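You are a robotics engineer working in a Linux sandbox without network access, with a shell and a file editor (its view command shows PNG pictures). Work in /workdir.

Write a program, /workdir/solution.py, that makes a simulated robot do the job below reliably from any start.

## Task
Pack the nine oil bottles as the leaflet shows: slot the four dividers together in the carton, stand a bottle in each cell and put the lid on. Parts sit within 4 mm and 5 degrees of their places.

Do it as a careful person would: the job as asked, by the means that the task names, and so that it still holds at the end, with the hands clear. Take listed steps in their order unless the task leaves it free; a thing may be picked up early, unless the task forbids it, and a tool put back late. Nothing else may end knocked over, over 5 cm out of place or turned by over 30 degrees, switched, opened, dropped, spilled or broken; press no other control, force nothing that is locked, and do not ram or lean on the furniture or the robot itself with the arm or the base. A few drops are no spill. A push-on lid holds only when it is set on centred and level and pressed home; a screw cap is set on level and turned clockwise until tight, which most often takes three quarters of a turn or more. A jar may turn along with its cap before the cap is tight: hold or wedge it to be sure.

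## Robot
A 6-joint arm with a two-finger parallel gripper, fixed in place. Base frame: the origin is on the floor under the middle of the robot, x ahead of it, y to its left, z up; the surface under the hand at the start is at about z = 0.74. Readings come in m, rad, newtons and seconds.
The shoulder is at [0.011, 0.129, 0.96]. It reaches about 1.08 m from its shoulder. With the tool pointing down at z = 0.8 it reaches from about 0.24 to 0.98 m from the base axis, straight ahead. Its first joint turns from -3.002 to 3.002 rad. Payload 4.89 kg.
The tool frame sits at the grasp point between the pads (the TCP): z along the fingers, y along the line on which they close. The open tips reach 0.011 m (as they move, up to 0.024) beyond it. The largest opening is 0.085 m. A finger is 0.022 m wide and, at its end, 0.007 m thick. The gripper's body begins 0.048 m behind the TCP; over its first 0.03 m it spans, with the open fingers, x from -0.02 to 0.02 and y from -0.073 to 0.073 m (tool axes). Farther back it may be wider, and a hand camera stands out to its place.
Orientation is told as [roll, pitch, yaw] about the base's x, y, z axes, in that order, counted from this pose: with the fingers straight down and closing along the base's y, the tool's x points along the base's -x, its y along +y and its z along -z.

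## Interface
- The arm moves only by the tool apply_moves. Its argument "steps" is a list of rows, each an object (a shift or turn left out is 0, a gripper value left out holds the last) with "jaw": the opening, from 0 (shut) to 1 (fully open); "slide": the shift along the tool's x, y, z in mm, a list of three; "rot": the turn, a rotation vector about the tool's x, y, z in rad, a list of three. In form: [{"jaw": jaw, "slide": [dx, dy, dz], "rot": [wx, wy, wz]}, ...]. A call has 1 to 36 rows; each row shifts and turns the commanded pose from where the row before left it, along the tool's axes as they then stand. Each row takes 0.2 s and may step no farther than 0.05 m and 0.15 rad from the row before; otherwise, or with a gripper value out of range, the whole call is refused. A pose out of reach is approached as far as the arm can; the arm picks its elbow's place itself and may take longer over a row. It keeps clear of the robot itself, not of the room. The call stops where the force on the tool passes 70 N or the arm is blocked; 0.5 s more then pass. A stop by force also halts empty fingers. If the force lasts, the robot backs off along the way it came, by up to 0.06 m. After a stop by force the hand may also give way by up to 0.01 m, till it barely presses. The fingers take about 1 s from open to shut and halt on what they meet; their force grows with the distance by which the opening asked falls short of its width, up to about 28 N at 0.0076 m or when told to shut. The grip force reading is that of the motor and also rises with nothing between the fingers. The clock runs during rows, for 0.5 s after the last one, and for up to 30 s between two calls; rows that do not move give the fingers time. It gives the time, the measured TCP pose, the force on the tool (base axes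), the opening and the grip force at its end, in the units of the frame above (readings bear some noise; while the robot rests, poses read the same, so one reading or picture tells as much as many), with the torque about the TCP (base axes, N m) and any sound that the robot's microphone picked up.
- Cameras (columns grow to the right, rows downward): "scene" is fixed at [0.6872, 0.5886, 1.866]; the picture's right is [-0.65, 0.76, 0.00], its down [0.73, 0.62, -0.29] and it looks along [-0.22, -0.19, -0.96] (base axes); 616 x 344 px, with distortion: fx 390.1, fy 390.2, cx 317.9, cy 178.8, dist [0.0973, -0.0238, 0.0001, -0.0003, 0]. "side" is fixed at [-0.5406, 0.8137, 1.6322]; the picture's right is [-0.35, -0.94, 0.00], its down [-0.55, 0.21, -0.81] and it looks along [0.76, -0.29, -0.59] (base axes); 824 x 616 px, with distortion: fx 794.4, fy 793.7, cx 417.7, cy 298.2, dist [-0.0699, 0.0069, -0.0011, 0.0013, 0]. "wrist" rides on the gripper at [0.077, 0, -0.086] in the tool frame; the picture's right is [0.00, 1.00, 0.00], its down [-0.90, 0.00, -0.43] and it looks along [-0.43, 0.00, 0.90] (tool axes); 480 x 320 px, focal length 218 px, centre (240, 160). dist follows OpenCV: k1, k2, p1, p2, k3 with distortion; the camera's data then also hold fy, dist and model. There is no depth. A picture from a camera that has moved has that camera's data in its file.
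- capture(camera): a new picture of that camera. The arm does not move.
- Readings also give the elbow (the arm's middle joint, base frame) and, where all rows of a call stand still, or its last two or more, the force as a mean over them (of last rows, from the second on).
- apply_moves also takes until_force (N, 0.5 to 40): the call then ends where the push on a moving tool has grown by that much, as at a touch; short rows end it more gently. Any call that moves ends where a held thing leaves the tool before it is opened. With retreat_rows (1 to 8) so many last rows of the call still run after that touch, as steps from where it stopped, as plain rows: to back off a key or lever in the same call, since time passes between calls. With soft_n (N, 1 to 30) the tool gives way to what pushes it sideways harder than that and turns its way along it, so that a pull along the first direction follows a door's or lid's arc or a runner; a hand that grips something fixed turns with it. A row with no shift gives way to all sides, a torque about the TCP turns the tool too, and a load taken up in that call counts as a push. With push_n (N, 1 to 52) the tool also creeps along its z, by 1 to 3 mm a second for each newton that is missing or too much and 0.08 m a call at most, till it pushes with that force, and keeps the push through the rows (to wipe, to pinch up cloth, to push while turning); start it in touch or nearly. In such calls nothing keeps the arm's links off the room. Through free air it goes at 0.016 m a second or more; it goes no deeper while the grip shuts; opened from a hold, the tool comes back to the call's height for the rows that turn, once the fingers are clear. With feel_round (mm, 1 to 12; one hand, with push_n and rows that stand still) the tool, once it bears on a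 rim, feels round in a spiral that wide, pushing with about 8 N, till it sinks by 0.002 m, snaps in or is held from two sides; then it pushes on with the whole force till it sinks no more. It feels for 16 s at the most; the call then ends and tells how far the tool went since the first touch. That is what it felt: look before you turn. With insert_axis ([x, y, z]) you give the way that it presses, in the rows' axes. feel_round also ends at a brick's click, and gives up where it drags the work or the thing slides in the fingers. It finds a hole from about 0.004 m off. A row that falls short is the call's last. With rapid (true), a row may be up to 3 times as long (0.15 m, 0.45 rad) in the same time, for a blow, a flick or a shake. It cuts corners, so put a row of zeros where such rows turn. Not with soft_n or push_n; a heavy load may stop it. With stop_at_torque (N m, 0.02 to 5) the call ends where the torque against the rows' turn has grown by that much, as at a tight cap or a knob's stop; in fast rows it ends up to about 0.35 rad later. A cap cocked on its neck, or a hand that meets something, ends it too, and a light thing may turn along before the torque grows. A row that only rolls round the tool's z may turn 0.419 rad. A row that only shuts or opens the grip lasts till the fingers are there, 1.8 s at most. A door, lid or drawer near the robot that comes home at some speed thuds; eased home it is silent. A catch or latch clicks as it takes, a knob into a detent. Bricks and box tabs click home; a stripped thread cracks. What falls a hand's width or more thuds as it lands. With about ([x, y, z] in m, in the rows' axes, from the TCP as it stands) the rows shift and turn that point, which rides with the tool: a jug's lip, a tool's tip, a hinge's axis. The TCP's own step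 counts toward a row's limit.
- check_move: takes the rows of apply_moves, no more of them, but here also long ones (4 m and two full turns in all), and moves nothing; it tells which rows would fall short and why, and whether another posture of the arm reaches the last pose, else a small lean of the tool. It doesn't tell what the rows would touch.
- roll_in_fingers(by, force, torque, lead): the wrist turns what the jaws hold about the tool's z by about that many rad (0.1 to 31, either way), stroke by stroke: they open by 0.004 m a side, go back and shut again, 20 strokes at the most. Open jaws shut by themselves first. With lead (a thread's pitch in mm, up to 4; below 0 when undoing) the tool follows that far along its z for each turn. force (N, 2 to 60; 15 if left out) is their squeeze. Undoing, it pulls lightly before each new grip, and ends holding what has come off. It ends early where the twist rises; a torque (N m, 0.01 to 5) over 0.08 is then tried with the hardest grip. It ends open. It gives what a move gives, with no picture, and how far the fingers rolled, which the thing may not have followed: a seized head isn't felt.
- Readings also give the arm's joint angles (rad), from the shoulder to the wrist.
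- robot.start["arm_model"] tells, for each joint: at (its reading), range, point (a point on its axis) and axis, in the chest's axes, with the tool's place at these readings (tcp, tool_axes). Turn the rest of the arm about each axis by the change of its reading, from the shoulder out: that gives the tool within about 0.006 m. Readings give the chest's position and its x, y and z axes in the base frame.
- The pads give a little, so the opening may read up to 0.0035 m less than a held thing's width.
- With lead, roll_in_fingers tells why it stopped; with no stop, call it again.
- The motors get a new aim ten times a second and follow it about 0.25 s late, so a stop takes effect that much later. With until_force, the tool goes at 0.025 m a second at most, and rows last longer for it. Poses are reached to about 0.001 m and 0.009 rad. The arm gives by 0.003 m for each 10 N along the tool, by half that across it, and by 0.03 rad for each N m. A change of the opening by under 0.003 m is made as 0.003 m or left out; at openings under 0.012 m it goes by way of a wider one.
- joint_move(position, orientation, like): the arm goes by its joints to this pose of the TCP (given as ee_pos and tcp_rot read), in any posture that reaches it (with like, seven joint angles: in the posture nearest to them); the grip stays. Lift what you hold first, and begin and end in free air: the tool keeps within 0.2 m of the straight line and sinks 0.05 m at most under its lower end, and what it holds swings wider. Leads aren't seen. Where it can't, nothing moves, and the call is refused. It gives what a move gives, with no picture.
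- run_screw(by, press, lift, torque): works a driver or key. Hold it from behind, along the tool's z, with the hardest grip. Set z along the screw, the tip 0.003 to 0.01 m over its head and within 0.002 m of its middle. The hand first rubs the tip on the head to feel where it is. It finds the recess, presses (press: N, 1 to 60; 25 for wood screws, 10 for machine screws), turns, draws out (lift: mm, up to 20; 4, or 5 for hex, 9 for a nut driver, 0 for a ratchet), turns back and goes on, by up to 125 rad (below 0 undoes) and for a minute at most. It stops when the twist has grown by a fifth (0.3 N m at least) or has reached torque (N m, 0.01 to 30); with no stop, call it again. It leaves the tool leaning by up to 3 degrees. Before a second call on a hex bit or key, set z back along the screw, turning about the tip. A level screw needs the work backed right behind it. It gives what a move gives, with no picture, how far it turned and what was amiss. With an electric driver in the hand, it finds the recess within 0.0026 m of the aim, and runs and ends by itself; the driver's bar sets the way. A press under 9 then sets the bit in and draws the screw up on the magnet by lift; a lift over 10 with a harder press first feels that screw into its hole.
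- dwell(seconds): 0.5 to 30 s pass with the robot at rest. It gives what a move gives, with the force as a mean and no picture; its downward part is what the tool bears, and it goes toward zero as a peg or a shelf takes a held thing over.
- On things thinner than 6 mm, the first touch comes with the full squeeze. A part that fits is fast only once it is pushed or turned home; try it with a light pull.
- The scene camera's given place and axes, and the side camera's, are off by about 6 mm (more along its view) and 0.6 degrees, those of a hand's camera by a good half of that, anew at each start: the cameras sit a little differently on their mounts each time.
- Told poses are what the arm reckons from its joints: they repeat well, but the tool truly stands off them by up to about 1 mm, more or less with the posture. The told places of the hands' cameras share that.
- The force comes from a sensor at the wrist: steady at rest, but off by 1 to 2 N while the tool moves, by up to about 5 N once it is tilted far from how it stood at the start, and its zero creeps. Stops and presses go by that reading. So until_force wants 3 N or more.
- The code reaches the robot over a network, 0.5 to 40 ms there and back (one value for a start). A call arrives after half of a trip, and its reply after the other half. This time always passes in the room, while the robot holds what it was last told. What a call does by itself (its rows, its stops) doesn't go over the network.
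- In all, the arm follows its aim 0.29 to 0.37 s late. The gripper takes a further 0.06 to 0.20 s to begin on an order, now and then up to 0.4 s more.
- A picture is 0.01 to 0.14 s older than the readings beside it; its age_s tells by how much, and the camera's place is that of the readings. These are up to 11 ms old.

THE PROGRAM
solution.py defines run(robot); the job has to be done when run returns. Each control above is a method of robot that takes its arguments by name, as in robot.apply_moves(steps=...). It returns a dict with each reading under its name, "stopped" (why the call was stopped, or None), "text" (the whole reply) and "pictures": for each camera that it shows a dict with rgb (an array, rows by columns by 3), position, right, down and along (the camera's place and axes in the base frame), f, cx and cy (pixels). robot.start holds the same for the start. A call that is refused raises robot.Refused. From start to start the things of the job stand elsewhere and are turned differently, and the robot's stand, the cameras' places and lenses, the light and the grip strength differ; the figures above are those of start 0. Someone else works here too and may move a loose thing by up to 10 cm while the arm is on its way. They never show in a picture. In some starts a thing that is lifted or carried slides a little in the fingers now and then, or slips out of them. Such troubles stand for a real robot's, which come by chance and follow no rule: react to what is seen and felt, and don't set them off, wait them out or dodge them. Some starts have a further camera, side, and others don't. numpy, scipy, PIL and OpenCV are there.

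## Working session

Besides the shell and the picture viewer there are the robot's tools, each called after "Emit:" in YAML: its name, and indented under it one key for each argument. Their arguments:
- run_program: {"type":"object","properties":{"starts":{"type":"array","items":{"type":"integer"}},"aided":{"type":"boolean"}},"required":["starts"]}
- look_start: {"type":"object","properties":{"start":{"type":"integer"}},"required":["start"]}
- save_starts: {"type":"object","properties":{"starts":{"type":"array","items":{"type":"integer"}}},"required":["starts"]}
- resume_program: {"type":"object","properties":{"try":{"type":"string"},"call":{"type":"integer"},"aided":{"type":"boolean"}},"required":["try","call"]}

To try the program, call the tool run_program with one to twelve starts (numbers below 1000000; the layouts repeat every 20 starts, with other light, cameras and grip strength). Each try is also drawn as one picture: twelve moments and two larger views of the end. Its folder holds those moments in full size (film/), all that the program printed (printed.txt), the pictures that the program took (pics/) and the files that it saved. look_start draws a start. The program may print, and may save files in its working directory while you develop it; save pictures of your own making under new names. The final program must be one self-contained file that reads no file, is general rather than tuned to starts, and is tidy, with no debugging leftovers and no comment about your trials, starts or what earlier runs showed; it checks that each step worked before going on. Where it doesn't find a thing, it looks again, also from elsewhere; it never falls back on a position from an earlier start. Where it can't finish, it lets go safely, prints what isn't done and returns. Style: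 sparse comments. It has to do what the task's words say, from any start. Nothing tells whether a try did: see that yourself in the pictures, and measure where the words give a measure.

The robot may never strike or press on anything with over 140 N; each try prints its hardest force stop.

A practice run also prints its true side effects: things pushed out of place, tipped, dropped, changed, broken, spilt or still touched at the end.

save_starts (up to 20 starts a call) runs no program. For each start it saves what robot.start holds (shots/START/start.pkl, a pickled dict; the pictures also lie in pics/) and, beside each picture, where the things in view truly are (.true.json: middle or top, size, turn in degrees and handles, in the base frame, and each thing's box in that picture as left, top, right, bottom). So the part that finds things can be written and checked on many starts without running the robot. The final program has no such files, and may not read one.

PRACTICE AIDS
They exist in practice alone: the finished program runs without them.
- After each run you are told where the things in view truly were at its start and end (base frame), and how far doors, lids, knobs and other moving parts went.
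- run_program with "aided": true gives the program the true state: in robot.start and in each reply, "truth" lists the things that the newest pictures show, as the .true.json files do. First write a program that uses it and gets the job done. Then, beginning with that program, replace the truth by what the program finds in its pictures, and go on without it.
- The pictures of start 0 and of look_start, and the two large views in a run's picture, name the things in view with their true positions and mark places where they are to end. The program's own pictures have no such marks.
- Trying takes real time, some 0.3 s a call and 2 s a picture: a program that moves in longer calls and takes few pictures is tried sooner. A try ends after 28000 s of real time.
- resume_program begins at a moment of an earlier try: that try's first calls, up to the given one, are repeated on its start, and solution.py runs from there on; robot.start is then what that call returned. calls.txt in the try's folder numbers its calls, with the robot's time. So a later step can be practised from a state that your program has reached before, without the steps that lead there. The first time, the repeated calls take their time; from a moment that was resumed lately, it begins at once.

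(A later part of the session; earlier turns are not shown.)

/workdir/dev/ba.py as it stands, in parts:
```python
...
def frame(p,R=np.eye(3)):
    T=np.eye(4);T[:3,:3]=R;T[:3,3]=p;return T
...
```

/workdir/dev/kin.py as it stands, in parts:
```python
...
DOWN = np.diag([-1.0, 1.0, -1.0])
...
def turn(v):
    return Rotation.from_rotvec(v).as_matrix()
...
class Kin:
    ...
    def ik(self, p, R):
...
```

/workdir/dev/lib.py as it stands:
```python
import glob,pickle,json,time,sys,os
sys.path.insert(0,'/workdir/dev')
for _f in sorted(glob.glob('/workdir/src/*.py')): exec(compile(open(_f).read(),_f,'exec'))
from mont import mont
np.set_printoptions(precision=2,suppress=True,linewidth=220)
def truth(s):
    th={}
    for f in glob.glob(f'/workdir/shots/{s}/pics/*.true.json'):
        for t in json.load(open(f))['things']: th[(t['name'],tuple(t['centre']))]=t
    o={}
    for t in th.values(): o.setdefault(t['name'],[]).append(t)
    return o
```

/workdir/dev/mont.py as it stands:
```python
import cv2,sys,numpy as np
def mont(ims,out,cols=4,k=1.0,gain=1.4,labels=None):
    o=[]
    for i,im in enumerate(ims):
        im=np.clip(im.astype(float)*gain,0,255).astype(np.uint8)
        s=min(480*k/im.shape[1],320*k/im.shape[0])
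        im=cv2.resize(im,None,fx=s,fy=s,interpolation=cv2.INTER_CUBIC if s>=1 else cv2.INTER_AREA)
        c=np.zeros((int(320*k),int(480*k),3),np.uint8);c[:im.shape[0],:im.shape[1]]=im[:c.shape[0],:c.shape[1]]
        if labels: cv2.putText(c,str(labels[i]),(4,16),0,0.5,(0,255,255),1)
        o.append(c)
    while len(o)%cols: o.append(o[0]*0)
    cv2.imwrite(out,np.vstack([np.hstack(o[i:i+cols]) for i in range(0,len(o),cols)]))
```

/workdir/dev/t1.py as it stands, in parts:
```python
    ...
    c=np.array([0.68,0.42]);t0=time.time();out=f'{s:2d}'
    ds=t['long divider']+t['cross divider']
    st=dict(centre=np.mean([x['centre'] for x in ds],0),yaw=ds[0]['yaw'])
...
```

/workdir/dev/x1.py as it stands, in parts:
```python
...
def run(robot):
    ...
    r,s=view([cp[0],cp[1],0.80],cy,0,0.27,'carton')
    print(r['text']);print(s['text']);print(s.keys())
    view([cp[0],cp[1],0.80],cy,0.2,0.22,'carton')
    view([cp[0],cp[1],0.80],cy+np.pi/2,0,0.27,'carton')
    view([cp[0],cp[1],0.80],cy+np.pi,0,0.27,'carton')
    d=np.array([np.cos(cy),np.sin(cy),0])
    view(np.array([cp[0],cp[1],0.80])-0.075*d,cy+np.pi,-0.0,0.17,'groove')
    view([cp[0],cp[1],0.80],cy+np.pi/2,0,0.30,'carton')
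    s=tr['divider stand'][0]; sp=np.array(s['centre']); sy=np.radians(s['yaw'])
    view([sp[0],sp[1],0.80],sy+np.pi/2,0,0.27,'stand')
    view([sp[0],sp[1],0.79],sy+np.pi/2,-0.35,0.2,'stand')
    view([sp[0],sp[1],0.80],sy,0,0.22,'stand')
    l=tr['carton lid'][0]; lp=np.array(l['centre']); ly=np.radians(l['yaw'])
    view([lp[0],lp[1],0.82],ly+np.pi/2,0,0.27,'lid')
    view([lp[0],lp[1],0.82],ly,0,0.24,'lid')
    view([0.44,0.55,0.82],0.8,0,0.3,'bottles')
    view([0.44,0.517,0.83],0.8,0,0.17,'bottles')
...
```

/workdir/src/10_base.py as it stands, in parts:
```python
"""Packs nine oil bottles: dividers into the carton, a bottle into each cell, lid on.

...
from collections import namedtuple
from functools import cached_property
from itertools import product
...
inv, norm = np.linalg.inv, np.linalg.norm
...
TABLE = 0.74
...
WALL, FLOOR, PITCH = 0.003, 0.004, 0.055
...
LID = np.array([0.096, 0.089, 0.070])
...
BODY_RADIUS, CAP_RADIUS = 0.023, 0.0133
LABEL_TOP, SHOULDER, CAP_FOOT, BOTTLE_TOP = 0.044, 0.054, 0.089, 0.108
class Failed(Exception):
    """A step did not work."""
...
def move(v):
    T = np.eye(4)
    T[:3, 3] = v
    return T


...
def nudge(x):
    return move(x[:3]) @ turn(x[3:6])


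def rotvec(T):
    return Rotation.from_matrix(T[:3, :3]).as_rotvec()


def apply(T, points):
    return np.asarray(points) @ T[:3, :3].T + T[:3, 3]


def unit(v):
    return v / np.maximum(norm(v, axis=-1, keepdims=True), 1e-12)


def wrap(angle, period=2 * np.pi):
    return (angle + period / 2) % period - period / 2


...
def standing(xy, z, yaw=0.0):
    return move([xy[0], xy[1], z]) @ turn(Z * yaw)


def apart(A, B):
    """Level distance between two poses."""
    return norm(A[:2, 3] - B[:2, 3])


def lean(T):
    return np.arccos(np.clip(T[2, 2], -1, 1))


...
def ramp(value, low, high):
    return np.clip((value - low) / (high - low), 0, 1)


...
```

View /workdir/v/plan.png

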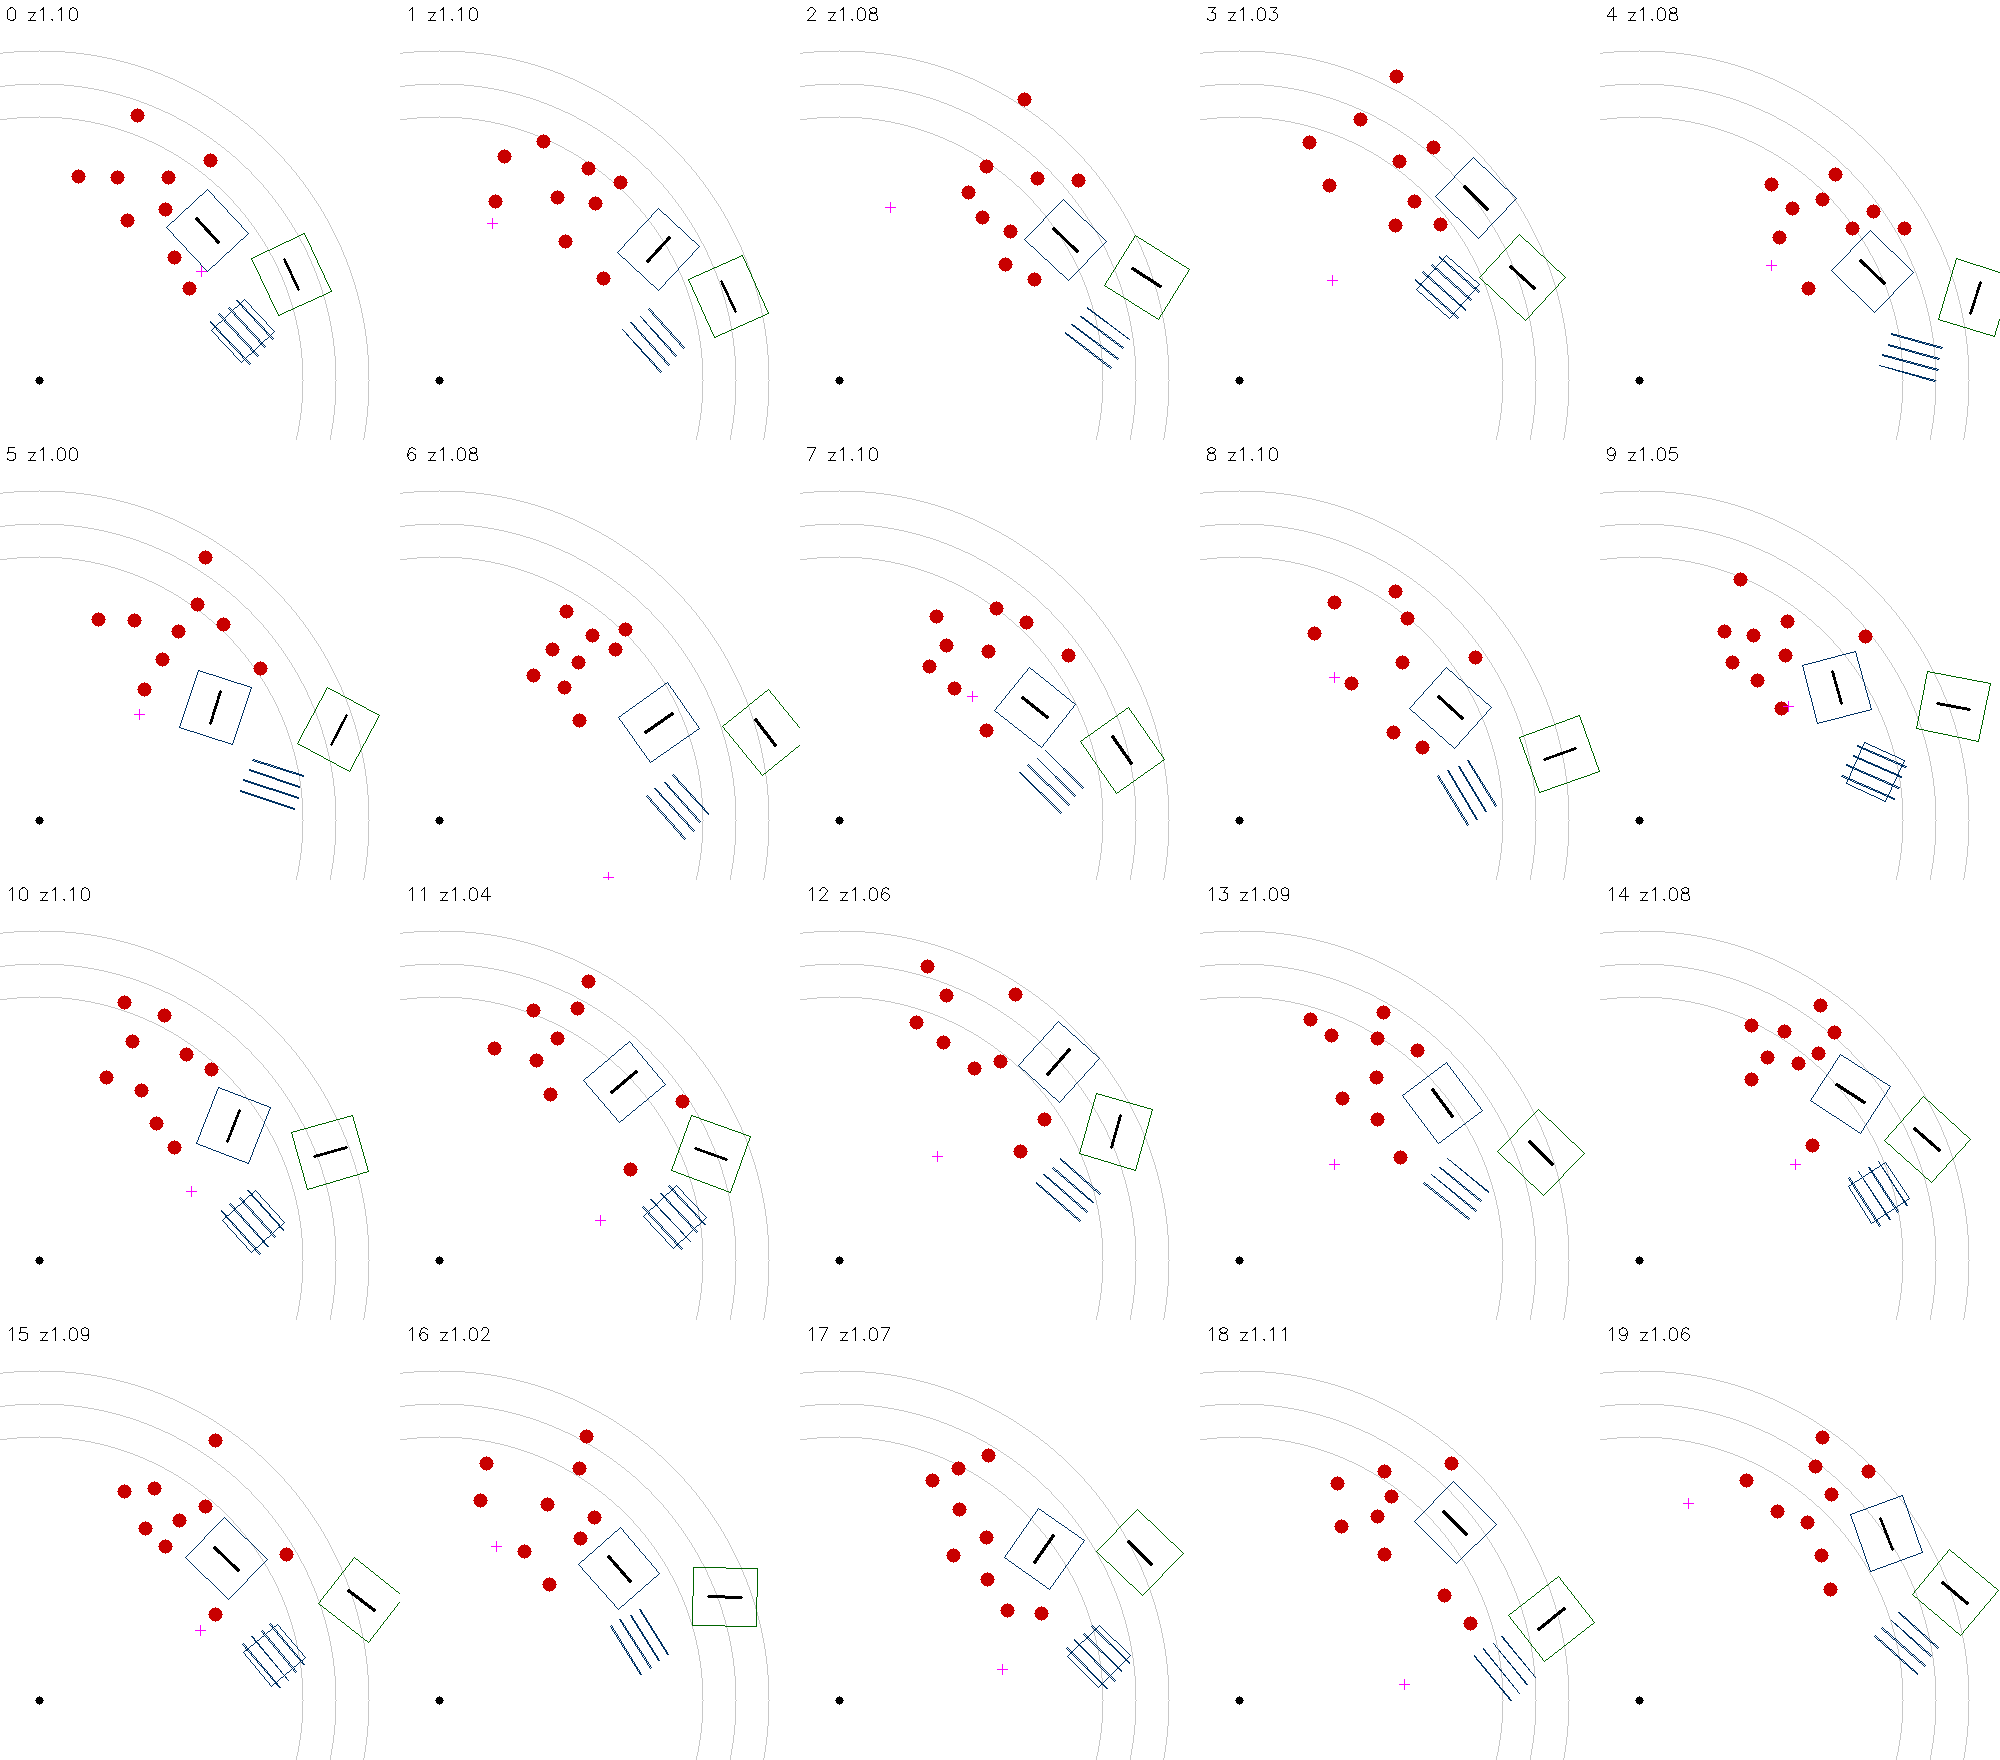

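```bash
cd /workdir; cut -c1-150 runs/005_start1/printed.txt | head -75; python - <<'E'
import pickle
d=pickle.load(open('/workdir/shots/0/start.pkl','rb'))
print(d.keys()); print(d['arm_model'])
E
```

```text
 go 19 [-0.6 -0.1 -0.5] [0. 4. 0.] None [   0.  853.  967. 1819. 1571.    0.]
y0.25 go 1 [-0.5  -0.05 -0.4 ] [0. 0. 0.] None [   0.  853.  970. 1822. 1571.    0.]
y0.50 go 1 [-0.5 -0.3 -0.3] [0. 0. 0.] None [   0.  853.  970. 1822. 1571.    0.]
y0.75 go 1 [-0.2   0.45 -0.3 ] [0. 0. 0.] None [   2.  853.  969. 1822. 1571.    2.]
y1.00 go 1 [-0.2  0.2 -0.3] [0. 0. 0.] None [   2.  853.  969. 1822. 1571.    2.]
y1.25 go 1 [-0.2  -0.05 -0.2 ] [0. 0. 0.] None [   2.  853.  969. 1822. 1571.    2.]
y1.50 go 1 [-0.2  0.7 -0.2] [0. 0. 0.] None [   3.  855.  967. 1820. 1571.    3.]
y1.75 go 1 [-0.2   0.45 -0.2 ] [0. 0. 0.] None [   3.  855.  967. 1820. 1571.    3.]
y2.00 go 1 [-0.2  0.2 -0.1] [0. 0. 0.] None [   3.  855.  967. 1820. 1571.    3.]
y2.25 go 1 [ 0.    0.65 -0.1 ] [0. 0. 0.] None [   3.  855.  967. 1820. 1571.    3.]
y2.50 go 1 [0.  0.2 0. ] [0. 0. 0.] None [   3.  855.  967. 1820. 1571.    3.]
y2.75 go 1 [-0.1   1.05  0.  ] [0. 0. 0.] None [   5.  855.  965. 1820. 1571.    5.]
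y3.00 go 1 [-0.1  0.4  0.1] [0. 0. 0.] None [   3.  855.  965. 1820. 1571.    3.]
y3.25 go 1 [0.3  1.15 0.2 ] [0. 0. 0.] None [   5.  855.  963. 1819. 1571.    5.]
y3.50 go 1 [0.3 0.8 0.1] [0. 0. 0.] None [   5.  855.  963. 1819. 1571.    5.]
y3.25 go 1 [0.3  1.05 0.2 ] [0. 0. 0.] None [   5.  855.  963. 1819. 1571.    5.]
y3.00 go 1 [-0.1  0.2 -0.2] [0. 0. 0.] None [   3.  855.  965. 1820. 1571.    3.]
y2.75 go 1 [-0.1   0.55 -0.1 ] [0. 0. 0.] None [   3.  855.  965. 1820. 1571.    3.]
y2.50 go 1 [-0.1  0.8 -0.1] [0. 0. 0.] None [   3.  855.  965. 1820. 1571.    3.]
y2.25 go 1 [-0.1   1.05 -0.1 ] [0. 0. 0.] None [   3.  855.  965. 1820. 1571.    3.]
y2.00 go 1 [-0.3  0.4  0. ] [0. 0. 0.] None [   3.  853.  967. 1820. 1571.    3.]
y1.75 go 1 [-0.3   0.75  0.  ] [0. 0. 0.] None [   3.  853.  967. 1820. 1571.    3.]
y1.50 go 1 [-0.3  1.   0. ] [0. 0. 0.] None [   3.  853.  967. 1820. 1571.    3.]
y1.25 go 1 [-0.4   0.25 -0.1 ] [0. 0. 0.] None [   2.  853.  969. 1822. 1571.    2.]
y1.00 go 1 [-0.4  0.5  0. ] [0. 0. 0.] None [   2.  853.  969. 1822. 1571.    2.]
y0.75 go 1 [-0.4   0.75  0.  ] [0. 0. 0.] None [   2.  853.  969. 1822. 1571.    2.]
y0.50 go 1 [-0.3 -0.1  0. ] [0. 0. 0.] None [   0.  853.  970. 1822. 1571.    0.]
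y0.25 go 1 [-0.4   0.15  0.1 ] [0. 0. 0.] None [   0.  853.  970. 1822. 1571.    0.]
y0.00 go 1 [-0.4  0.4  0.1] [0. 0. 0.] None [   0.  853.  970. 1822. 1571.    0.]
x0.25 go 1 [-0.35  0.4   0.2 ] [0. 0. 0.] None [   0.  853.  969. 1822. 1571.    0.]
x0.50 go 1 [ 0.1  0.2 -0.2] [0. 0. 0.] None [   0.  855.  965. 1820. 1571.    0.]
x0.75 go 1 [-0.15  0.2  -0.2 ] [0. 0. 0.] None [   0.  855.  965. 1820. 1571.    0.]
x1.00 go 1 [-0.4  0.2 -0.2] [0. 0. 0.] None [   0.  855.  965. 1820. 1571.    0.]
x1.25 go 1 [-0.65  0.2  -0.2 ] [0. 0. 0.] None [   0.  855.  965. 1820. 1571.    0.]
x1.50 go 1 [0.  0.1 0. ] [0. 0. 0.] None [   0.  859.  960. 1817. 1571.    0.]
x1.75 go 1 [-0.25  0.1  -0.1 ] [0. 0. 0.] None [   0.  859.  960. 1817. 1571.    0.]
x2.00 go 1 [-0.5  0.1  0. ] [0. 0. 0.] None [   0.  859.  960. 1817. 1571.    0.]
x2.25 go 1 [-0.75  0.1  -0.1 ] [0. 0. 0.] None [   0.  859.  960. 1817. 1571.    0.]
x2.50 go 1 [0.2 0.1 0.2] [0. 0. 0.] None [   0.  860.  955. 1815. 1571.    0.]
x2.75 go 1 [-0.05  0.2   0.  ] [0. 0. 0.] None [   0.  860.  955. 1815. 1571.    0.]
x3.00 go 1 [-0.3  0.1  0.1] [0. 0. 0.] None [   0.  860.  955. 1815. 1571.    0.]
x3.25 go 1 [-0.55  0.2   0.1 ] [0. 0. 0.] None [   0.  860.  955. 1815. 1571.    0.]
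x3.50 go 1 [-0.8  0.1  0. ] [0. 0. 0.] None [   0.  860.  955. 1815. 1571.    0.]
x3.25 go 1 [-0.55  0.2   0.1 ] [0. 0. 0.] None [   0.  860.  955. 1815. 1571.    0.]
x3.00 go 1 [-0.3  0.1  0. ] [0. 0. 0.] None [   0.  860.  955. 1815. 1571.    0.]
x2.75 go 1 [-0.05  0.2   0.1 ] [0. 0. 0.] None [   0.  860.  955. 1815. 1571.    0.]
x2.50 go 1 [0.2 0.1 0. ] [0. 0. 0.] None [   0.  860.  955. 1815. 1571.    0.]
x2.25 go 1 [0.45 0.2  0.1 ] [0. 0. 0.] None [   0.  860.  955. 1815. 1571.    0.]
x2.00 go 1 [-0.6  0.4 -0.2] [0. 0. 0.] None [   0.  859.  960. 1817. 1571.    0.]
x1.75 go 1 [-0.25  0.4  -0.1 ] [0. 0. 0.] None [   0.  859.  960. 1817. 1571.    0.]
x1.50 go 1 [ 0.   0.4 -0.1] [0. 0. 0.] None [   0.  859.  960. 1817. 1571.    0.]
x1.25 go 1 [ 0.25  0.4  -0.1 ] [0. 0. 0.] None [   0.  859.  960. 1817. 1571.    0.]
x1.00 go 1 [-0.6  0.3 -0.2] [0. 0. 0.] None [   0.  855.  965. 1820. 1571.    0.]
x0.75 go 1 [-0.35  0.3  -0.1 ] [0. 0. 0.] None [   0.  855.  965. 1820. 1571.    0.]
x0.50 go 1 [-0.1  0.3 -0.2] [0. 0. 0.] None [   0.  855.  965. 1820. 1571.    0.]
x0.25 go 1 [ 0.15  0.3  -0.2 ] [0. 0. 0.] None [   0.  855.  965. 1820. 1571.    0.]
x0.00 go 1 [ 0.4  0.3 -0.1] [0. 0. 0.] None [   0.  855.  965. 1820. 1571.    0.]
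away go 1 [-0.1  0.4  0.2] [0. 0. 0.] None [   0.  840.  941. 1780. 1571.    0.]
back go 1 [ 0.1  0.5 -0.5] [0. 2. 0.] None [   0.  853.  969. 1820. 1571.    0.]
away go 1 [-0.2 -0.4 -0.3] [0. 0. 0.] None [  24.  862.  951. 1813. 1571.   24.]
back go 1 [ 0.3  0.6 -0.4] [0. 0. 0.] None [   0.  855.  967. 1820. 1571.    0.]
away go 1 [ 0.1  0.  -0.1] [0. 0. 0.] None [   0.  841.  939. 1780. 1571.    0.]
back go 1 [0.1 0.1 0. ] [0. 2. 0.] None [   0.  853.  967. 1820. 1571.    0.]
away go 1 [-0.2 -0.3 -0.5] [0. 0. 0.] None [  24.  864.  951. 1813. 1571.   24.]
back go 1 [ 0.2 -0.2 -0.6] [0. 0. 0.] None [   0.  855.  969. 1822. 1571.   -2.]
away go 1 [ 0.2 -0.4 -0.4] [0. 0. 0.] None [   0.  841.  939. 1780. 1571.    0.]
back go 1 [ 0.  -0.3  0.1] [0. 2. 0.] None [   0.  855.  965. 1819. 1571.    0.]
away go 1 [ 0.1  0.2 -0.2] [0. 0. 0.] None [  26.  864.  948. 1812. 1571.   24.]
back go 1 [-0.4  0.3 -0.5] [2. 0. 0.] None [   0.  853.  970. 1822. 1569.    0.]
away go 1 [0.  0.2 0.3] [0. 0. 0.] None [   0.  840.  941. 1780. 1571.    0.]
back go 1 [0.  0.2 0.3] [0. 2. 0.] None [   0.  853.  967. 1820. 1571.    0.]
away go 1 [ 0.2  0.1 -0.3] [-2.  0.  0.] None [  26.  864.  948. 1813. 1573.   26.]
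back go 1 [-0.1  0.2 -0.7] [0. 0. 0.] None [   0.  853.  969. 1822. 1571.    0.]
dict_keys(['stopped', 'text', 'time', 'ee_pos', 'tcp_rot', 'contact_force', 'moment', 'grip_width', 'gripper_force', 'joint angles', 'elbow', 'chest position', 'chest axes', 'pictures', 'arm_model'])
{'at': [0.36024, 0.1946, 0.0, 1.46712, 1.66452, 1.5701, 0.36163], 'range': [[-2.96706, 2.96706], [-1.65806, 1.95477], [0.0, 0.0], [0.03491, 2.86234], [-1.15192, 4.76475], [-2.96706, 2.96706], [-3.05433, 3.05433]], 'point': [[0.06, 0.0, 0.0], [0.0114, 0.1291, 0.0], [0.0114, 0.1291, 0.0], [0.1344, 0.0355, 0.417], [0.4998, 0.1731, 0.3814], [0.455, 0.2919, 0.3814], [0.5488, 0.3274, 0.2817]], 'axis': [[0.0, 0.0, 1.0], [-0.3524, 0.9358, 0.0], [0.0, 0.0, 0.0], [-0.3524, 0.9358, 0.0], [0.3524, -0.9358, 0.0], [-0.9358, -0.3524, -0.0029], [0.0025, 0.0017, -1.0]], 'slides': [False, False, False, False, False, False, False], 'tcp': [0.5492, 0.3276, 0.1397], 'tool_axes': [[-1.0, 0.0014, -0.0025], [0.0014, 1.0, 0.0017], [0.0025, 0.0017, -1.0]]}
```

```bash
cd /workdir/dev; cat > k3.py <<'E'
from lib import *
import kin
for s in range(20):
    t=truth(s); d=pickle.load(open(f'/workdir/shots/{s}/start.pkl','rb')); K=kin.Kin(d)
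    def ok(T):
        q=K.ik(T[:3,3],T[:3,:3]); return q is not None and q[2]>0.15 and abs(q[5])<3.0 and 0.3<q[4]<2.84
    l=t['carton lid'][0]; c=t['bottle carton'][0]
    L=standing(l['centre'],TABLE,np.radians(l['yaw'])); C=standing(c['centre'],TABLE+.042,np.radians(c['yaw']))
    out=[]
    for off in (0,.015,.03):
        best=None
        for th in range(0,75,5):
            G=move([-off,0,.1])@turn(Y*np.radians(th))@DOWN
            # tool z leans: sign
            z=G[:3,2]
            G=move([-off*np.sign(z[0]+1e-9),0,.1])@turn(Y*np.radians(th))@DOWN
            a=any(ok(L@turn(Z*f)@G) and ok(move(Z*.02)@L@turn(Z*f)@G) for f in (0,np.pi))
            b=any(ok(C@turn(Z*f)@G) and ok(move(Z*.085)@C@turn(Z*f)@G) for f in (0,np.pi))
            if a and b: best=th;break
        out.append(best)
    print(s,'%.3f %.3f'%(norm(L[:2,3]-K.base[:2]),norm(C[:2,3]-K.base[:2])),out)
E
python k3.py
```

```text
0 0.826 0.680 [0, 0, 0]
1 0.911 0.772 [0, 0, 0]
2 0.981 0.806 [30, 25, 20]
3 0.911 0.904 [30, 25, 25]
4 1.047 0.778 [None, None, None]
5 0.947 0.632 [15, 10, 5]
6 1.022 0.727 [None, None, None]
7 0.882 0.683 [0, 0, 0]
8 0.989 0.724 [20, 15, 15]
9 1.011 0.719 [30, 25, 25]
10 0.939 0.714 [None, None, 0]
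11 0.883 0.776 [0, 0, 0]
12 0.923 0.895 [5, 5, 0]
13 0.969 0.777 [35, 30, 30]
14 0.944 0.814 [20, 15, 15]
15 1.021 0.710 [None, None, None]
16 0.919 0.674 [5, 0, 0]
17 1.013 0.770 [None, None, None]
18 0.976 0.845 [20, 15, 10]
19 1.010 0.902 [None, None, None]
```

```bash
cd /workdir; cat > src/40_arm.py <<'E'


# ---------------------------------------------------------------- the arm

def line(A, B, step, swing=0.1):
    """Poses along the straight way from A to B."""
    shift, rotation = B[:3, 3] - A[:3, 3], rotvec(inv(A) @ B)
    count = int(np.ceil(max(norm(shift) / step, norm(rotation) / swing, 1)))
    return [move(shift * s) @ A @ turn(rotation * s) for s in np.arange(1, count + 1) / count]


def raised(T, height):
    return move(Z * height) @ T


def backed(T, distance):
    return T @ move(-Z * distance)


def slanted(tilt, roll=0.0):
    """The tool pointing down, tipped so that its camera rises, then rolled about x."""
    return turn(X * roll) @ turn(Y * tilt) @ DOWN


def spin_and_tilt(T):
    """Splits a tool's orientation into a turn about the vertical and a level rotation vector."""
    x, y, z, w = Rotation.from_matrix((T @ DOWN)[:3, :3]).as_quat()
    spin = 2 * np.arctan2(z, w)
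    return spin, rotvec(turn(-Z * spin) @ T @ DOWN)


def fingertip(opening):
    """How far the fingers reach beyond the TCP."""
    return np.sqrt(0.0575**2 - (opening / 2 - 0.005)**2) - 0.033


def hand_boxes(opening):
    """The hand as boxes (low corner, high corner) in the tool's frame."""
    half, tip = opening / 2, fingertip(opening)
    boxes = [((-0.02, -0.073, -0.078), (0.02, 0.073, -0.048)),
             ((-0.04, -0.045, -0.19), (0.04, 0.045, -0.078)),
             ((-0.06, -0.06, -0.3), (0.06, 0.06, -0.19)),
             ((0.04, -0.02, -0.115), (0.1, 0.02, -0.078))]
    for s in (1, -1):
        boxes += [((-0.011, s * half, tip - 0.04), (0.011, s * (half + 0.008), tip)),
                  ((-0.0135, s * half, -0.05), (0.0135, s * (half + 0.031), tip - 0.043)),
                  ((-0.02, 0, -0.05), (0.02, s * (half + 0.014), tip - 0.048))]
    return boxes


@cache
def hand_points(opening):
    return np.array([point for low, high in hand_boxes(opening) for point in product(
        *[np.linspace(a, b, min(int(abs(b - a) / 0.012) + 2, 7)) for a, b in zip(low, high)])])


def clearance(points, solids):
    """Least distance to upright prisms (pose, (half length, half width, height), corner radius)."""
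    least = np.inf
    for pose, size, radius in solids:
        local = apply(inv(pose), points)
        out = np.abs(local[:, :2]) - size[:2]
        side = norm(np.maximum(out, 0), axis=1) + np.minimum(out.max(1), 0) - radius
        out = np.c_[side, local[:, 2] - size[2]]
        least = min(least, (norm(np.maximum(out, 0), axis=1) + np.minimum(out.max(1), 0)).min())
    return least


class Arm:
    UPPER, FORE, SIDE, WRIST, TOOL = 0.425, 0.392, 0.134, 0.1, 0.242
    SPAN = 0.085

    def __init__(self, robot):
        self.robot = robot
        self.base = np.add(robot.start["chest position"], robot.start["arm_model"]["point"][0])
        self.read(robot.start)
        self.aim, self.gain = self.pose, 0.5

    def read(self, reply):
        self.pose = move(reply["ee_pos"])
        self.pose[:3, :3] = Rotation.from_euler("xyz", reply["tcp_rot"]).as_matrix() @ DOWN[:3, :3]
        self.opening = reply["grip_width"]
        self.force = np.array(reply["contact_force"])

    def polar(self, T):
        x, y = T[:2, 3] - self.base[:2]
        return np.hypot(x, y), np.arctan2(y, x)

    def outward(self, T):
        """The yaw at which the hand's camera faces away from the base."""
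        return self.polar(T)[1] + np.pi

    def joints(self, T):
        """The first, elbow and last two joint angles for a pose; the elbow is 0 out of reach."""
        z = T[:3, 2]
        wrist = T[:3, 3] - self.TOOL * z - self.base
        first = np.arctan2(wrist[1], wrist[0]) - np.arcsin(min(1, self.SIDE / norm(wrist[:2])))
        across = np.array([-np.sin(first), np.cos(first), 0])
        link = unit(np.cross(z, across))
        reach = wrist - self.WRIST * link - self.SIDE * across
        bend = (reach @ reach - self.UPPER**2 - self.FORE**2) / (2 * self.UPPER * self.FORE)
        return (first, np.arccos(np.clip(bend, -1, 1)), np.arccos(z @ across),
                np.arctan2(T[:3, 1] @ link, -T[:3, 0] @ link))

    def reaches(self, T, bend=0.2):
        _, elbow, wrist, last = self.joints(T)
        return bend < elbow < 2.6 and 0.4 < wrist < 2.74 and abs(last) < 3.02

    def drawn_in(self, T):
        """The pose, brought toward the base until the arm is no longer stretched."""
        inward = move(np.r_[unit(self.base[:2] - T[:2, 3]), 0] * 0.002)
        while self.joints(T)[1] < 0.15 and self.polar(T)[0] > 0.5:
            T = inward @ T
        return T

    def follow(self, poses, opening=None, **options):
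        """Runs through the poses, a row each. Returns why it stopped short, if it did."""
        grip = {} if opening is None else {"jaw": float(opening / self.SPAN)}
        for first in range(0, len(poses), 36):
            way = [self.aim] + poses[first:first + 36]
            steps = [inv(A) @ B for A, B in zip(way, way[1:])]
            reply = self.robot.apply_moves(
                steps=[{"slide": (1000 * S[:3, 3]).tolist(), "rot": rotvec(S).tolist(), **grip}
                       for S in steps], **options)
            self.read(reply)
            self.aim = way[-1]
            if reply["stopped"]:
                self.aim, self.gain = self.pose, 0.5
                return reply["stopped"]
        if norm(self.force) < 4:
            # The commanded pose is never told, so the estimate of it is drawn toward the readings.
            error = inv(self.aim) @ self.pose
            self.aim = self.aim @ nudge(self.gain * np.r_[error[:3, 3], rotvec(error)])
            self.gain = max(self.gain / (1 + self.gain), 0.15)
        return None

    def go(self, T, step=0.02, **options):
        return self.follow(line(self.aim, T, step), **options)

    def grip(self, opening):
        self.follow([self.aim], opening)
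        self.follow([self.aim] * 2)

    def arc(self, A, B):
        """Poses from A to B round the base, turning the way that the last joint allows."""
        (spin, tilt), (end_spin, end_tilt) = spin_and_tilt(A), spin_and_tilt(B)
        start, end = self.joints(A), self.joints(B)
        allowed = (end[0] - start[0]) - (end[3] - start[3])
        first = np.r_[self.polar(A), A[2, 3], spin, tilt]
        last = np.r_[self.polar(B), B[2, 3], spin + allowed + wrap(end_spin - spin - allowed), end_tilt]
        change = np.abs(last - first)
        count = int(max(norm(A[:3, 3] - B[:3, 3]) / 0.03, (change[3] + norm(change[4:])) / 0.12)) + 1
        bow = min(0.25 * change[1] + 0.02 * change[3], 0.1) * ramp(max(first[0], last[0]), 0.5, 0.7)
        poses = []
        for s in (1 - np.cos(np.linspace(0, np.pi, count + 2)[1:])) / 2:
            radius, angle, z, spin, *tilt = first + s * (last - first)
            radius -= 4 * bow * s * (1 - s)
            xy = self.base[:2] + radius * np.array([np.cos(angle), np.sin(angle)])
            poses.append(standing(xy, z, spin) @ turn(tilt) @ DOWN)
        return poses

    def travel(self, goal, height, opening=None):
        """Goes up to a height that clears everything, across, and down to the goal."""
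        up, over = (self.drawn_in(raised(T, max(height - T[2, 3], 0))) for T in (self.aim, goal))
        way = [self.aim] + [self.drawn_in(T) for T in self.arc(up, over)] + [goal]
        way.insert(1, up)
        return self.follow([T for A, B in zip(way, way[1:]) if not np.allclose(A, B, atol=1e-6)
                            for T in line(A, B, 0.04, 0.14)] or [goal], opening)
E
sed -i 's/from functools import cached_property/from functools import cache, cached_property/' src/10_base.py
cat > dev/x3.py <<'E'
exec(open('/workdir/dev/lib.py').read())
LOG=[]
def tpose(t): return standing(t['centre'],t['foot_top_z'][0],np.radians(t['yaw']))
def bottle_solids(T): return [(T,np.array([0,0,.07]),BODY_RADIUS),(T,np.array([0,0,BOTTLE_TOP]),.014)]
class Job:
    def __init__(s,robot):
        s.robot=robot; s.arm=Arm(robot); s.things=[]; s.update(robot.start['truth']); s.held=None; s.stage=''
        f=robot.apply_moves
        def am(**k):
            r=f(**k); s.last=r
            if r['stopped'] and 'changed by as much' not in r['stopped'] or 'sound' in r['text'] or 'heard' in r['text']: print(s.stage,'REPLY',r['time'],r['stopped'],r['ee_pos'],[l for l in r['text'].split('\n') if 'sound' in l or 'heard' in l])
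            return r
        class R: apply_moves=staticmethod(am)
        s.arm.robot=R
    def update(s,tr):
        used=set();rest=[]
        for t in tr:
            c=[o for o in s.things if o['name']==t['name'] and norm(np.subtract(o['centre'],t['centre']))<.004]
            if c: c[0].update(t); used.add(id(c[0]))
            else: rest.append(t)
        for t in rest:
            c=[o for o in s.things if o['name']==t['name'] and id(o) not in used]
            if not hasattr(s,'held'): s.things.append(dict(t)); continue
            if s.held is not None and s.held['name']==t['name'] and id(s.held) not in used and norm(np.subtract(t['centre'],s.arm.pose[:3,3]))<.2: o=s.held
            elif not c: s.things.append(dict(t)); continue
            else:
                o=min(c,key=lambda o:norm(np.subtract(o['centre'],t['centre'])))
                print(s.stage,'MOVED',o['name'],o['centre'],'->',t['centre'],o['yaw'],t['yaw'],t['tilt'],'tcp',s.arm.pose[:3,3])
            o.update(t); used.add(id(o))
    def snap(s,tag,cam='wrist'):
        r=s.robot.capture(camera=cam); s.update(r['truth']); LOG.append((s.stage+' '+tag,r,s.last)); return r
    def named(s,n): return [t for t in s.things if t['name']==n]
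    def solids(s,skip=None):
        o=[]
        for t in s.things:
            if t is skip or t['name']=='divider stand': continue
            if t['name']=='oil bottle': o+=bottle_solids(tpose(t))
            elif t['name']=='bottle carton':
                for e in (1,-1): o+=[(tpose(t)@move([e*.086,0,0]),np.array([.005,.084,.072]),0),(tpose(t)@move([0,e*.0825,0]),np.array([.091,.0015,.072]),0)]
            else: o.append((tpose(t),np.array(t['size'])*[.5,.5,1] if 'lid' not in t['name'] else LID,0))
        return o
    def best(s,poses,G,opening,solids,lift,want=.012):
        out=(np.inf,None)
        for c,T in poses:
            H=T@G
            if c<out[0] and s.arm.reaches(H) and s.arm.reaches(raised(H,lift)):
                near=[x for x in solids if apart(x[0],H)<.3]
                cl=clearance(apply(H,hand_points(opening)),near)
                if cl>.001: out=min(out,(c+100*max(0,want-cl),T),key=lambda x:x[0])
        return out
    def plan(s,grasps,src,dst,opening,solids,lift):
        out=(np.inf,)
        for c,G in sorted(grasps,key=lambda g:g[0]):
            if c>=out[0]: break
            a,A=s.best(src,G,opening,solids,lift)
            if A is None: continue
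            b,B=s.best(dst,G,opening,solids,lift)
            if c+a+b<out[0]: out=(c+a+b,G,A,B)
        if len(out)==1: raise Failed('no plan')
        return out
    def transfer(s,t,mk,opening,width):
        arm=s.arm
        for k in range(3):
            c,G,A,B=s.plan(*mk(t),opening,s.solids(t),.125); old=list(t['centre'])
            arm.travel(backed(A@G,.08),TABLE+.18,opening); s.snap('hover'); s.snap('hover','scene')
            if norm(np.subtract(old,t['centre']))>.002: continue
            arm.go(A@G,.01); s.snap('open')
            if norm(np.subtract(old,t['centre']))>.002: arm.go(backed(A@G,.08)); continue
            break
        Cold=tpose(s.named('bottle carton')[0])
        arm.grip(0); w0=arm.opening; s.held=t; s.snap('shut')
        rel=lambda: (apply(inv(arm.pose@inv(G)),t['centre'])*1000).round(0)
        r0=rel()
        msg=f"{s.stage} c{c:.1f} tilt{np.degrees(lean(G@DOWN)):.0f} w{w0*1000:.1f}"
        def chk(tag):
            s.snap(tag); d=rel()-r0
            if abs(d).max()>1.5 or t['tilt']>1 or abs(arm.opening-w0)>.001: print(s.stage,tag,'slide',d,'tilt',t['tilt'],'w',arm.opening,t['centre'],'t',s.last['time'])
            if arm.opening<.001 or abs(d).max()>30: s.snap('lost','scene'); raise Failed('lost')
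            return inv(arm.pose)@move(arm.pose[:3,:3]@inv(G)[:3,:3]@d/1000)@arm.pose@inv(G)
        arm.go(raised(A@G,.02),.005); chk('lift1')
        arm.go(raised(A@G,.125),.02); chk('lift2'); fz=arm.force[2]
        arm.travel(raised(B@G,.125),TABLE+.125+G[2,3]); H=chk('over'); s.snap('over','scene')
        C=tpose(s.named('bottle carton')[0]); B=C@inv(Cold)@B
        top=.072 if 'lid' not in t['name'] else .112
        E=B@inv(H); gap=TABLE+top-B[2,3]
        arm.go(raised(E,gap+.008),.01); chk('entry')
        st=arm.follow(line(arm.aim,raised(E,gap-.012),.002)+line(raised(E,gap-.012),raised(E,.008),.004)+line(raised(E,.008),raised(E,-.012),.002),until_force=5)
        s.snap('down'); dz=arm.pose[2,3]-E[2,3]
        print(msg,'fz',fz,'end dz %.1f'%(dz*1000),arm.force,bool(st),end=' ')
        arm.grip(opening); arm.go(backed(arm.aim,.08),.01); s.snap('rel'); s.held=None
        print('at',(apply(inv(tpose(s.named('bottle carton')[0])),t['centre'])*1000).round(0),t['tilt'])
        if dz>.01: raise Failed('jam')
def run(robot):
    J=Job(robot); arm=J.arm
    flips=lambda T:[(0,T),(0,T@turn(Z*np.pi))]
    spins=lambda T:[(abs(a-.15)*.3,standing(T[:2,3],T[2,3],arm.outward(T)+a)) for a in np.arange(-1.35,1.7,.25)]
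    C=lambda:tpose(J.named('bottle carton')[0])
    try:
        arm.travel(standing((.5,.3),1.0,0)@DOWN,1.0); J.snap('start','scene')
        for n,pl in (('long divider',standing((0,.0275),FLOOR)),('long divider',standing((0,-.0275),FLOOR)),('cross divider',standing((.0275,0),FLOOR,np.pi/2)),('cross divider',standing((-.0275,0),FLOOR,np.pi/2))):
            t=min([t for t in J.named(n) if apart(tpose(t),C())>.1],key=lambda t:arm.polar(tpose(t))[0]); J.stage=n
            gr=[(abs(a-10)*.02+(8-d)*.08,move([0,0,.064-d/1000])@slanted(np.radians(a))) for a in range(-20,45,5) for d in (8,4,0,-4)]
            J.transfer(t,lambda t:(gr,flips(tpose(t)),flips(C()@pl)),.02,.003)
        cells=sorted([standing((i*PITCH,j*PITCH),FLOOR) for i in (-1,0,1) for j in (-1,0,1)],key=lambda T:-arm.polar(C()@T)[0])
        for i,pl in enumerate(cells):
            J.stage=f'bottle{i}'
            gr=[(abs(a-20)*.02,move([0,0,.099])@slanted(np.radians(a))@move([0,0,-d/1000])) for a in range(0,55,5) for d in (8,)]
            t=max([t for t in J.named('oil bottle') if apart(tpose(t),C())>.1],key=lambda t:arm.polar(tpose(t))[0])
            J.transfer(t,lambda t:(gr,spins(tpose(t)),spins(C()@pl)),.042,.026)
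        J.stage='lid'
        gr=[(abs(a-20)*.02+(r!=0)*1+abs(r)*.02+d*.05,move([0,0,.095])@slanted(np.radians(a),np.radians(r))@move([0,0,-d/1000])) for a in range(0,45,5) for r in (0,20,-20,25,-25,30,-30,35,-35,40,-40) for d in (4,7,10,13,16)]
        J.transfer(J.named('carton lid')[0],lambda t:(gr,flips(tpose(t)),flips(raised(C(),.045))),.026,.012)
        J.snap('end','scene')
    except Failed as e: print('FAILED',J.stage,e)
    pickle.dump((robot.start,LOG),open('log.pkl','wb'))
E
echo "exec(open('/workdir/dev/x3.py').read())" > solution.py; cd dev; python -c "
from lib import *
print(len(hand_points(.02)), fingertip(0),fingertip(.085),fingertip(.027))"
```

```text
1349 0.024282196186948005 0.010588989435406732 0.023868268832451724
```

Emit:
run_program:
  starts: [0,4]
  aided: true

```text
start 0: the program ran to its end; ended at 26 s after 25 calls; force stops 0; side effects: none; picture: runs/006_start0/film.png
truly, at the start (base frame, m): bottle carton middle [0.568, 0.452, 0.776], turned -47.0 degrees; long divider middle [0.637, 0.113, 0.778], turned -47.0 degrees; cross divider middle [0.687, 0.159, 0.778], turned -47.0 degrees; long divider middle [0.662, 0.136, 0.778], turned -47.0 degrees; cross divider middle [0.712, 0.182, 0.778], turned -47.0 degrees; oil bottle middle [0.356, 0.802, 0.794], turned -64.0 degrees; oil bottle middle [0.44, 0.517, 0.794], turned 123.0 degrees; oil bottle middle [0.449, 0.615, 0.794], turned -64.0 degrees; oil bottle middle [0.513, 0.277, 0.794], turned -100.0 degrees; oil bottle middle [0.177, 0.616, 0.794], turned -22.0 degrees; oil bottle middle [0.326, 0.483, 0.794], turned -82.0 degrees; oil bottle middle [0.468, 0.37, 0.794], turned -135.0 degrees; oil bottle middle [0.296, 0.614, 0.794], turned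 -86.0 degrees; oil bottle middle [0.576, 0.666, 0.794], turned -141.0 degrees; carton lid middle [0.822, 0.319, 0.789], turned -65.0 degrees; divider stand middle [0.675, 0.148, 0.752], turned -47.0 degrees
truly, at the end (base frame, m): bottle carton middle [0.567, 0.451, 0.776], turned -47.0 degrees; long divider middle [0.587, 0.47, 0.776], turned -47.0 degrees; cross divider middle [0.687, 0.159, 0.778], turned -47.0 degrees; long divider middle [0.662, 0.136, 0.778], turned -47.0 degrees; cross divider middle [0.712, 0.182, 0.778], turned -47.0 degrees; oil bottle middle [0.356, 0.802, 0.794], turned -64.0 degrees; oil bottle middle [0.44, 0.517, 0.794], turned 123.0 degrees; oil bottle middle [0.449, 0.615, 0.794], turned -64.0 degrees; oil bottle middle [0.513, 0.277, 0.794], turned -100.0 degrees; oil bottle middle [0.177, 0.616, 0.794], turned -22.0 degrees; oil bottle middle [0.326, 0.483, 0.794], turned -82.0 degrees; oil bottle middle [0.468, 0.37, 0.794], turned -135.0 degrees; oil bottle middle [0.296, 0.614, 0.794], turned -86.0 degrees; oil bottle middle [0.576, 0.666, 0.794], turned -141.0 degrees; carton lid middle [0.822, 0.319, 0.789], turned -65.0 degrees; leaflet middle [0.719, 0.759, 0.873], turned -49.0 degrees
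long divider c0.3 tilt0 w2.8 fz -0.1 end dz 58.0 [ 0.1 -0.1  0. ] True at [-0. 28. 36.] 0
FAILED long divider jam

start 4: the program ran to its end; ended at 56 s after 48 calls; force stops 0; side effects: none; picture: runs/006_start4/film.png
truly, at the start (base frame, m): bottle carton middle [0.765, 0.328, 0.776], turned -44.0 degrees; long divider middle [0.871, 0.02, 0.778], turned -16.0 degrees; cross divider middle [0.89, 0.085, 0.778], turned -16.0 degrees; long divider middle [0.88, 0.053, 0.778], turned -16.0 degrees; cross divider middle [0.899, 0.118, 0.778], turned -16.0 degrees; oil bottle middle [0.484, 0.432, 0.794], turned -3.0 degrees; oil bottle middle [0.653, 0.622, 0.794], turned -146.0 degrees; oil bottle middle [0.523, 0.52, 0.794], turned -119.0 degrees; oil bottle middle [0.861, 0.458, 0.794], turned 153.0 degrees; oil bottle middle [0.704, 0.46, 0.794], turned -139.0 degrees; oil bottle middle [0.571, 0.278, 0.794], turned -26.0 degrees; oil bottle middle [0.613, 0.547, 0.794], turned -92.0 degrees; oil bottle middle [0.769, 0.512, 0.794], turned 135.0 degrees; oil bottle middle [0.459, 0.593, 0.794], turned 140.0 degrees; carton lid middle [1.077, 0.249, 0.789], turned 73.0 degrees
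truly, at the end (base frame, m): bottle carton middle [0.765, 0.328, 0.776], turned -44.0 degrees; long divider middle [0.785, 0.348, 0.776], turned -44.0 degrees; cross divider middle [0.89, 0.085, 0.778], turned -16.0 degrees; long divider middle [0.739, 0.314, 0.81], turned -44.0 degrees; cross divider middle [0.899, 0.118, 0.778], turned -16.0 degrees; oil bottle middle [0.484, 0.432, 0.794], turned -3.0 degrees; oil bottle middle [0.653, 0.622, 0.794], turned -146.0 degrees; oil bottle middle [0.523, 0.52, 0.794], turned -119.0 degrees; oil bottle middle [0.861, 0.458, 0.794], turned 153.0 degrees; oil bottle middle [0.704, 0.46, 0.794], turned -139.0 degrees; oil bottle middle [0.571, 0.278, 0.794], turned -26.0 degrees; oil bottle middle [0.613, 0.547, 0.794], turned -92.0 degrees; oil bottle middle [0.769, 0.512, 0.794], turned 135.0 degrees; oil bottle middle [0.459, 0.593, 0.794], turned 140.0 degrees; carton lid middle [1.077, 0.249, 0.789], turned 73.0 degrees; divider stand middle [0.885, 0.069, 0.752], turned -16.0 degrees
long divider c0.3 tilt0 w2.9 fz -0.1 end dz -0.9 [0.2 0.4 2.2] True at [ 0. 28. 36.] 0
long divider c0.3 tilt0 w2.9 fz 0.7 end dz 67.9 [-0.2  1.2  2.3] True at [ -9. -28.  70.] 25
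FAILED long divider jam
```

```bash
cd /workdir; python - <<'E'
s=open('dev/x3.py').read()
old=s[s.index("        arm.go(raised(E,gap+.008),.01); chk('entry')"):s.index("        s.snap('down')")]
new='''        for ex,ey in ((0,0),(0,1),(0,-1),(1,0),(-1,0),(0,2),(0,-2)):
            E=B@move([ex*.0015,ey*.0015,0])@inv(H); P=E@H
            arm.go(raised(E,gap+.016),.01); chk('entry')
            if 'divider' in t['name']:
                L=t['size'][0]/2
                def at(x,z,a): return P@move([L+x,0,z])@turn(Y*np.radians(a))@move([-L,0,0])@inv(H)
                arm.go(at(-.003,gap+.004,4),.005)
                way=[arm.aim,at(-.003,gap-.007,4),at(.002,gap-.007,4),at(.002,gap-.007,1),at(.002,gap-.008,0),at(0,gap-.012,0),at(0,.04,0),at(0,.026,0),at(0,.008,0),at(0,-.012,0)]
                steps=[.002,.002,.002,.002,.002,.004,.002,.004,.002]
                st=arm.follow([T for a,b,k in zip(way,way[1:],steps) for T in line(a,b,k,.015)],until_force=6)
            else:
                st=arm.follow(line(arm.aim,raised(E,gap-.012),.002)+line(raised(E,gap-.012),raised(E,.008),.004)+line(raised(E,.008),raised(E,-.012),.002),until_force=5)
            dz=arm.pose[2,3]-E[2,3]
            if dz<.008: break
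            print(s.stage,'jam at %.1f'%(dz*1000),arm.force); s.snap('jam'); arm.go(raised(arm.aim,gap+.016-dz),.005)
            C2=tpose(s.named('bottle carton')[0]); B=C2@inv(C)@B; C=C2
'''
s=s.replace(old,new)
open('dev/x3.py','w').write(s)
E
```

```text
(no output)
```

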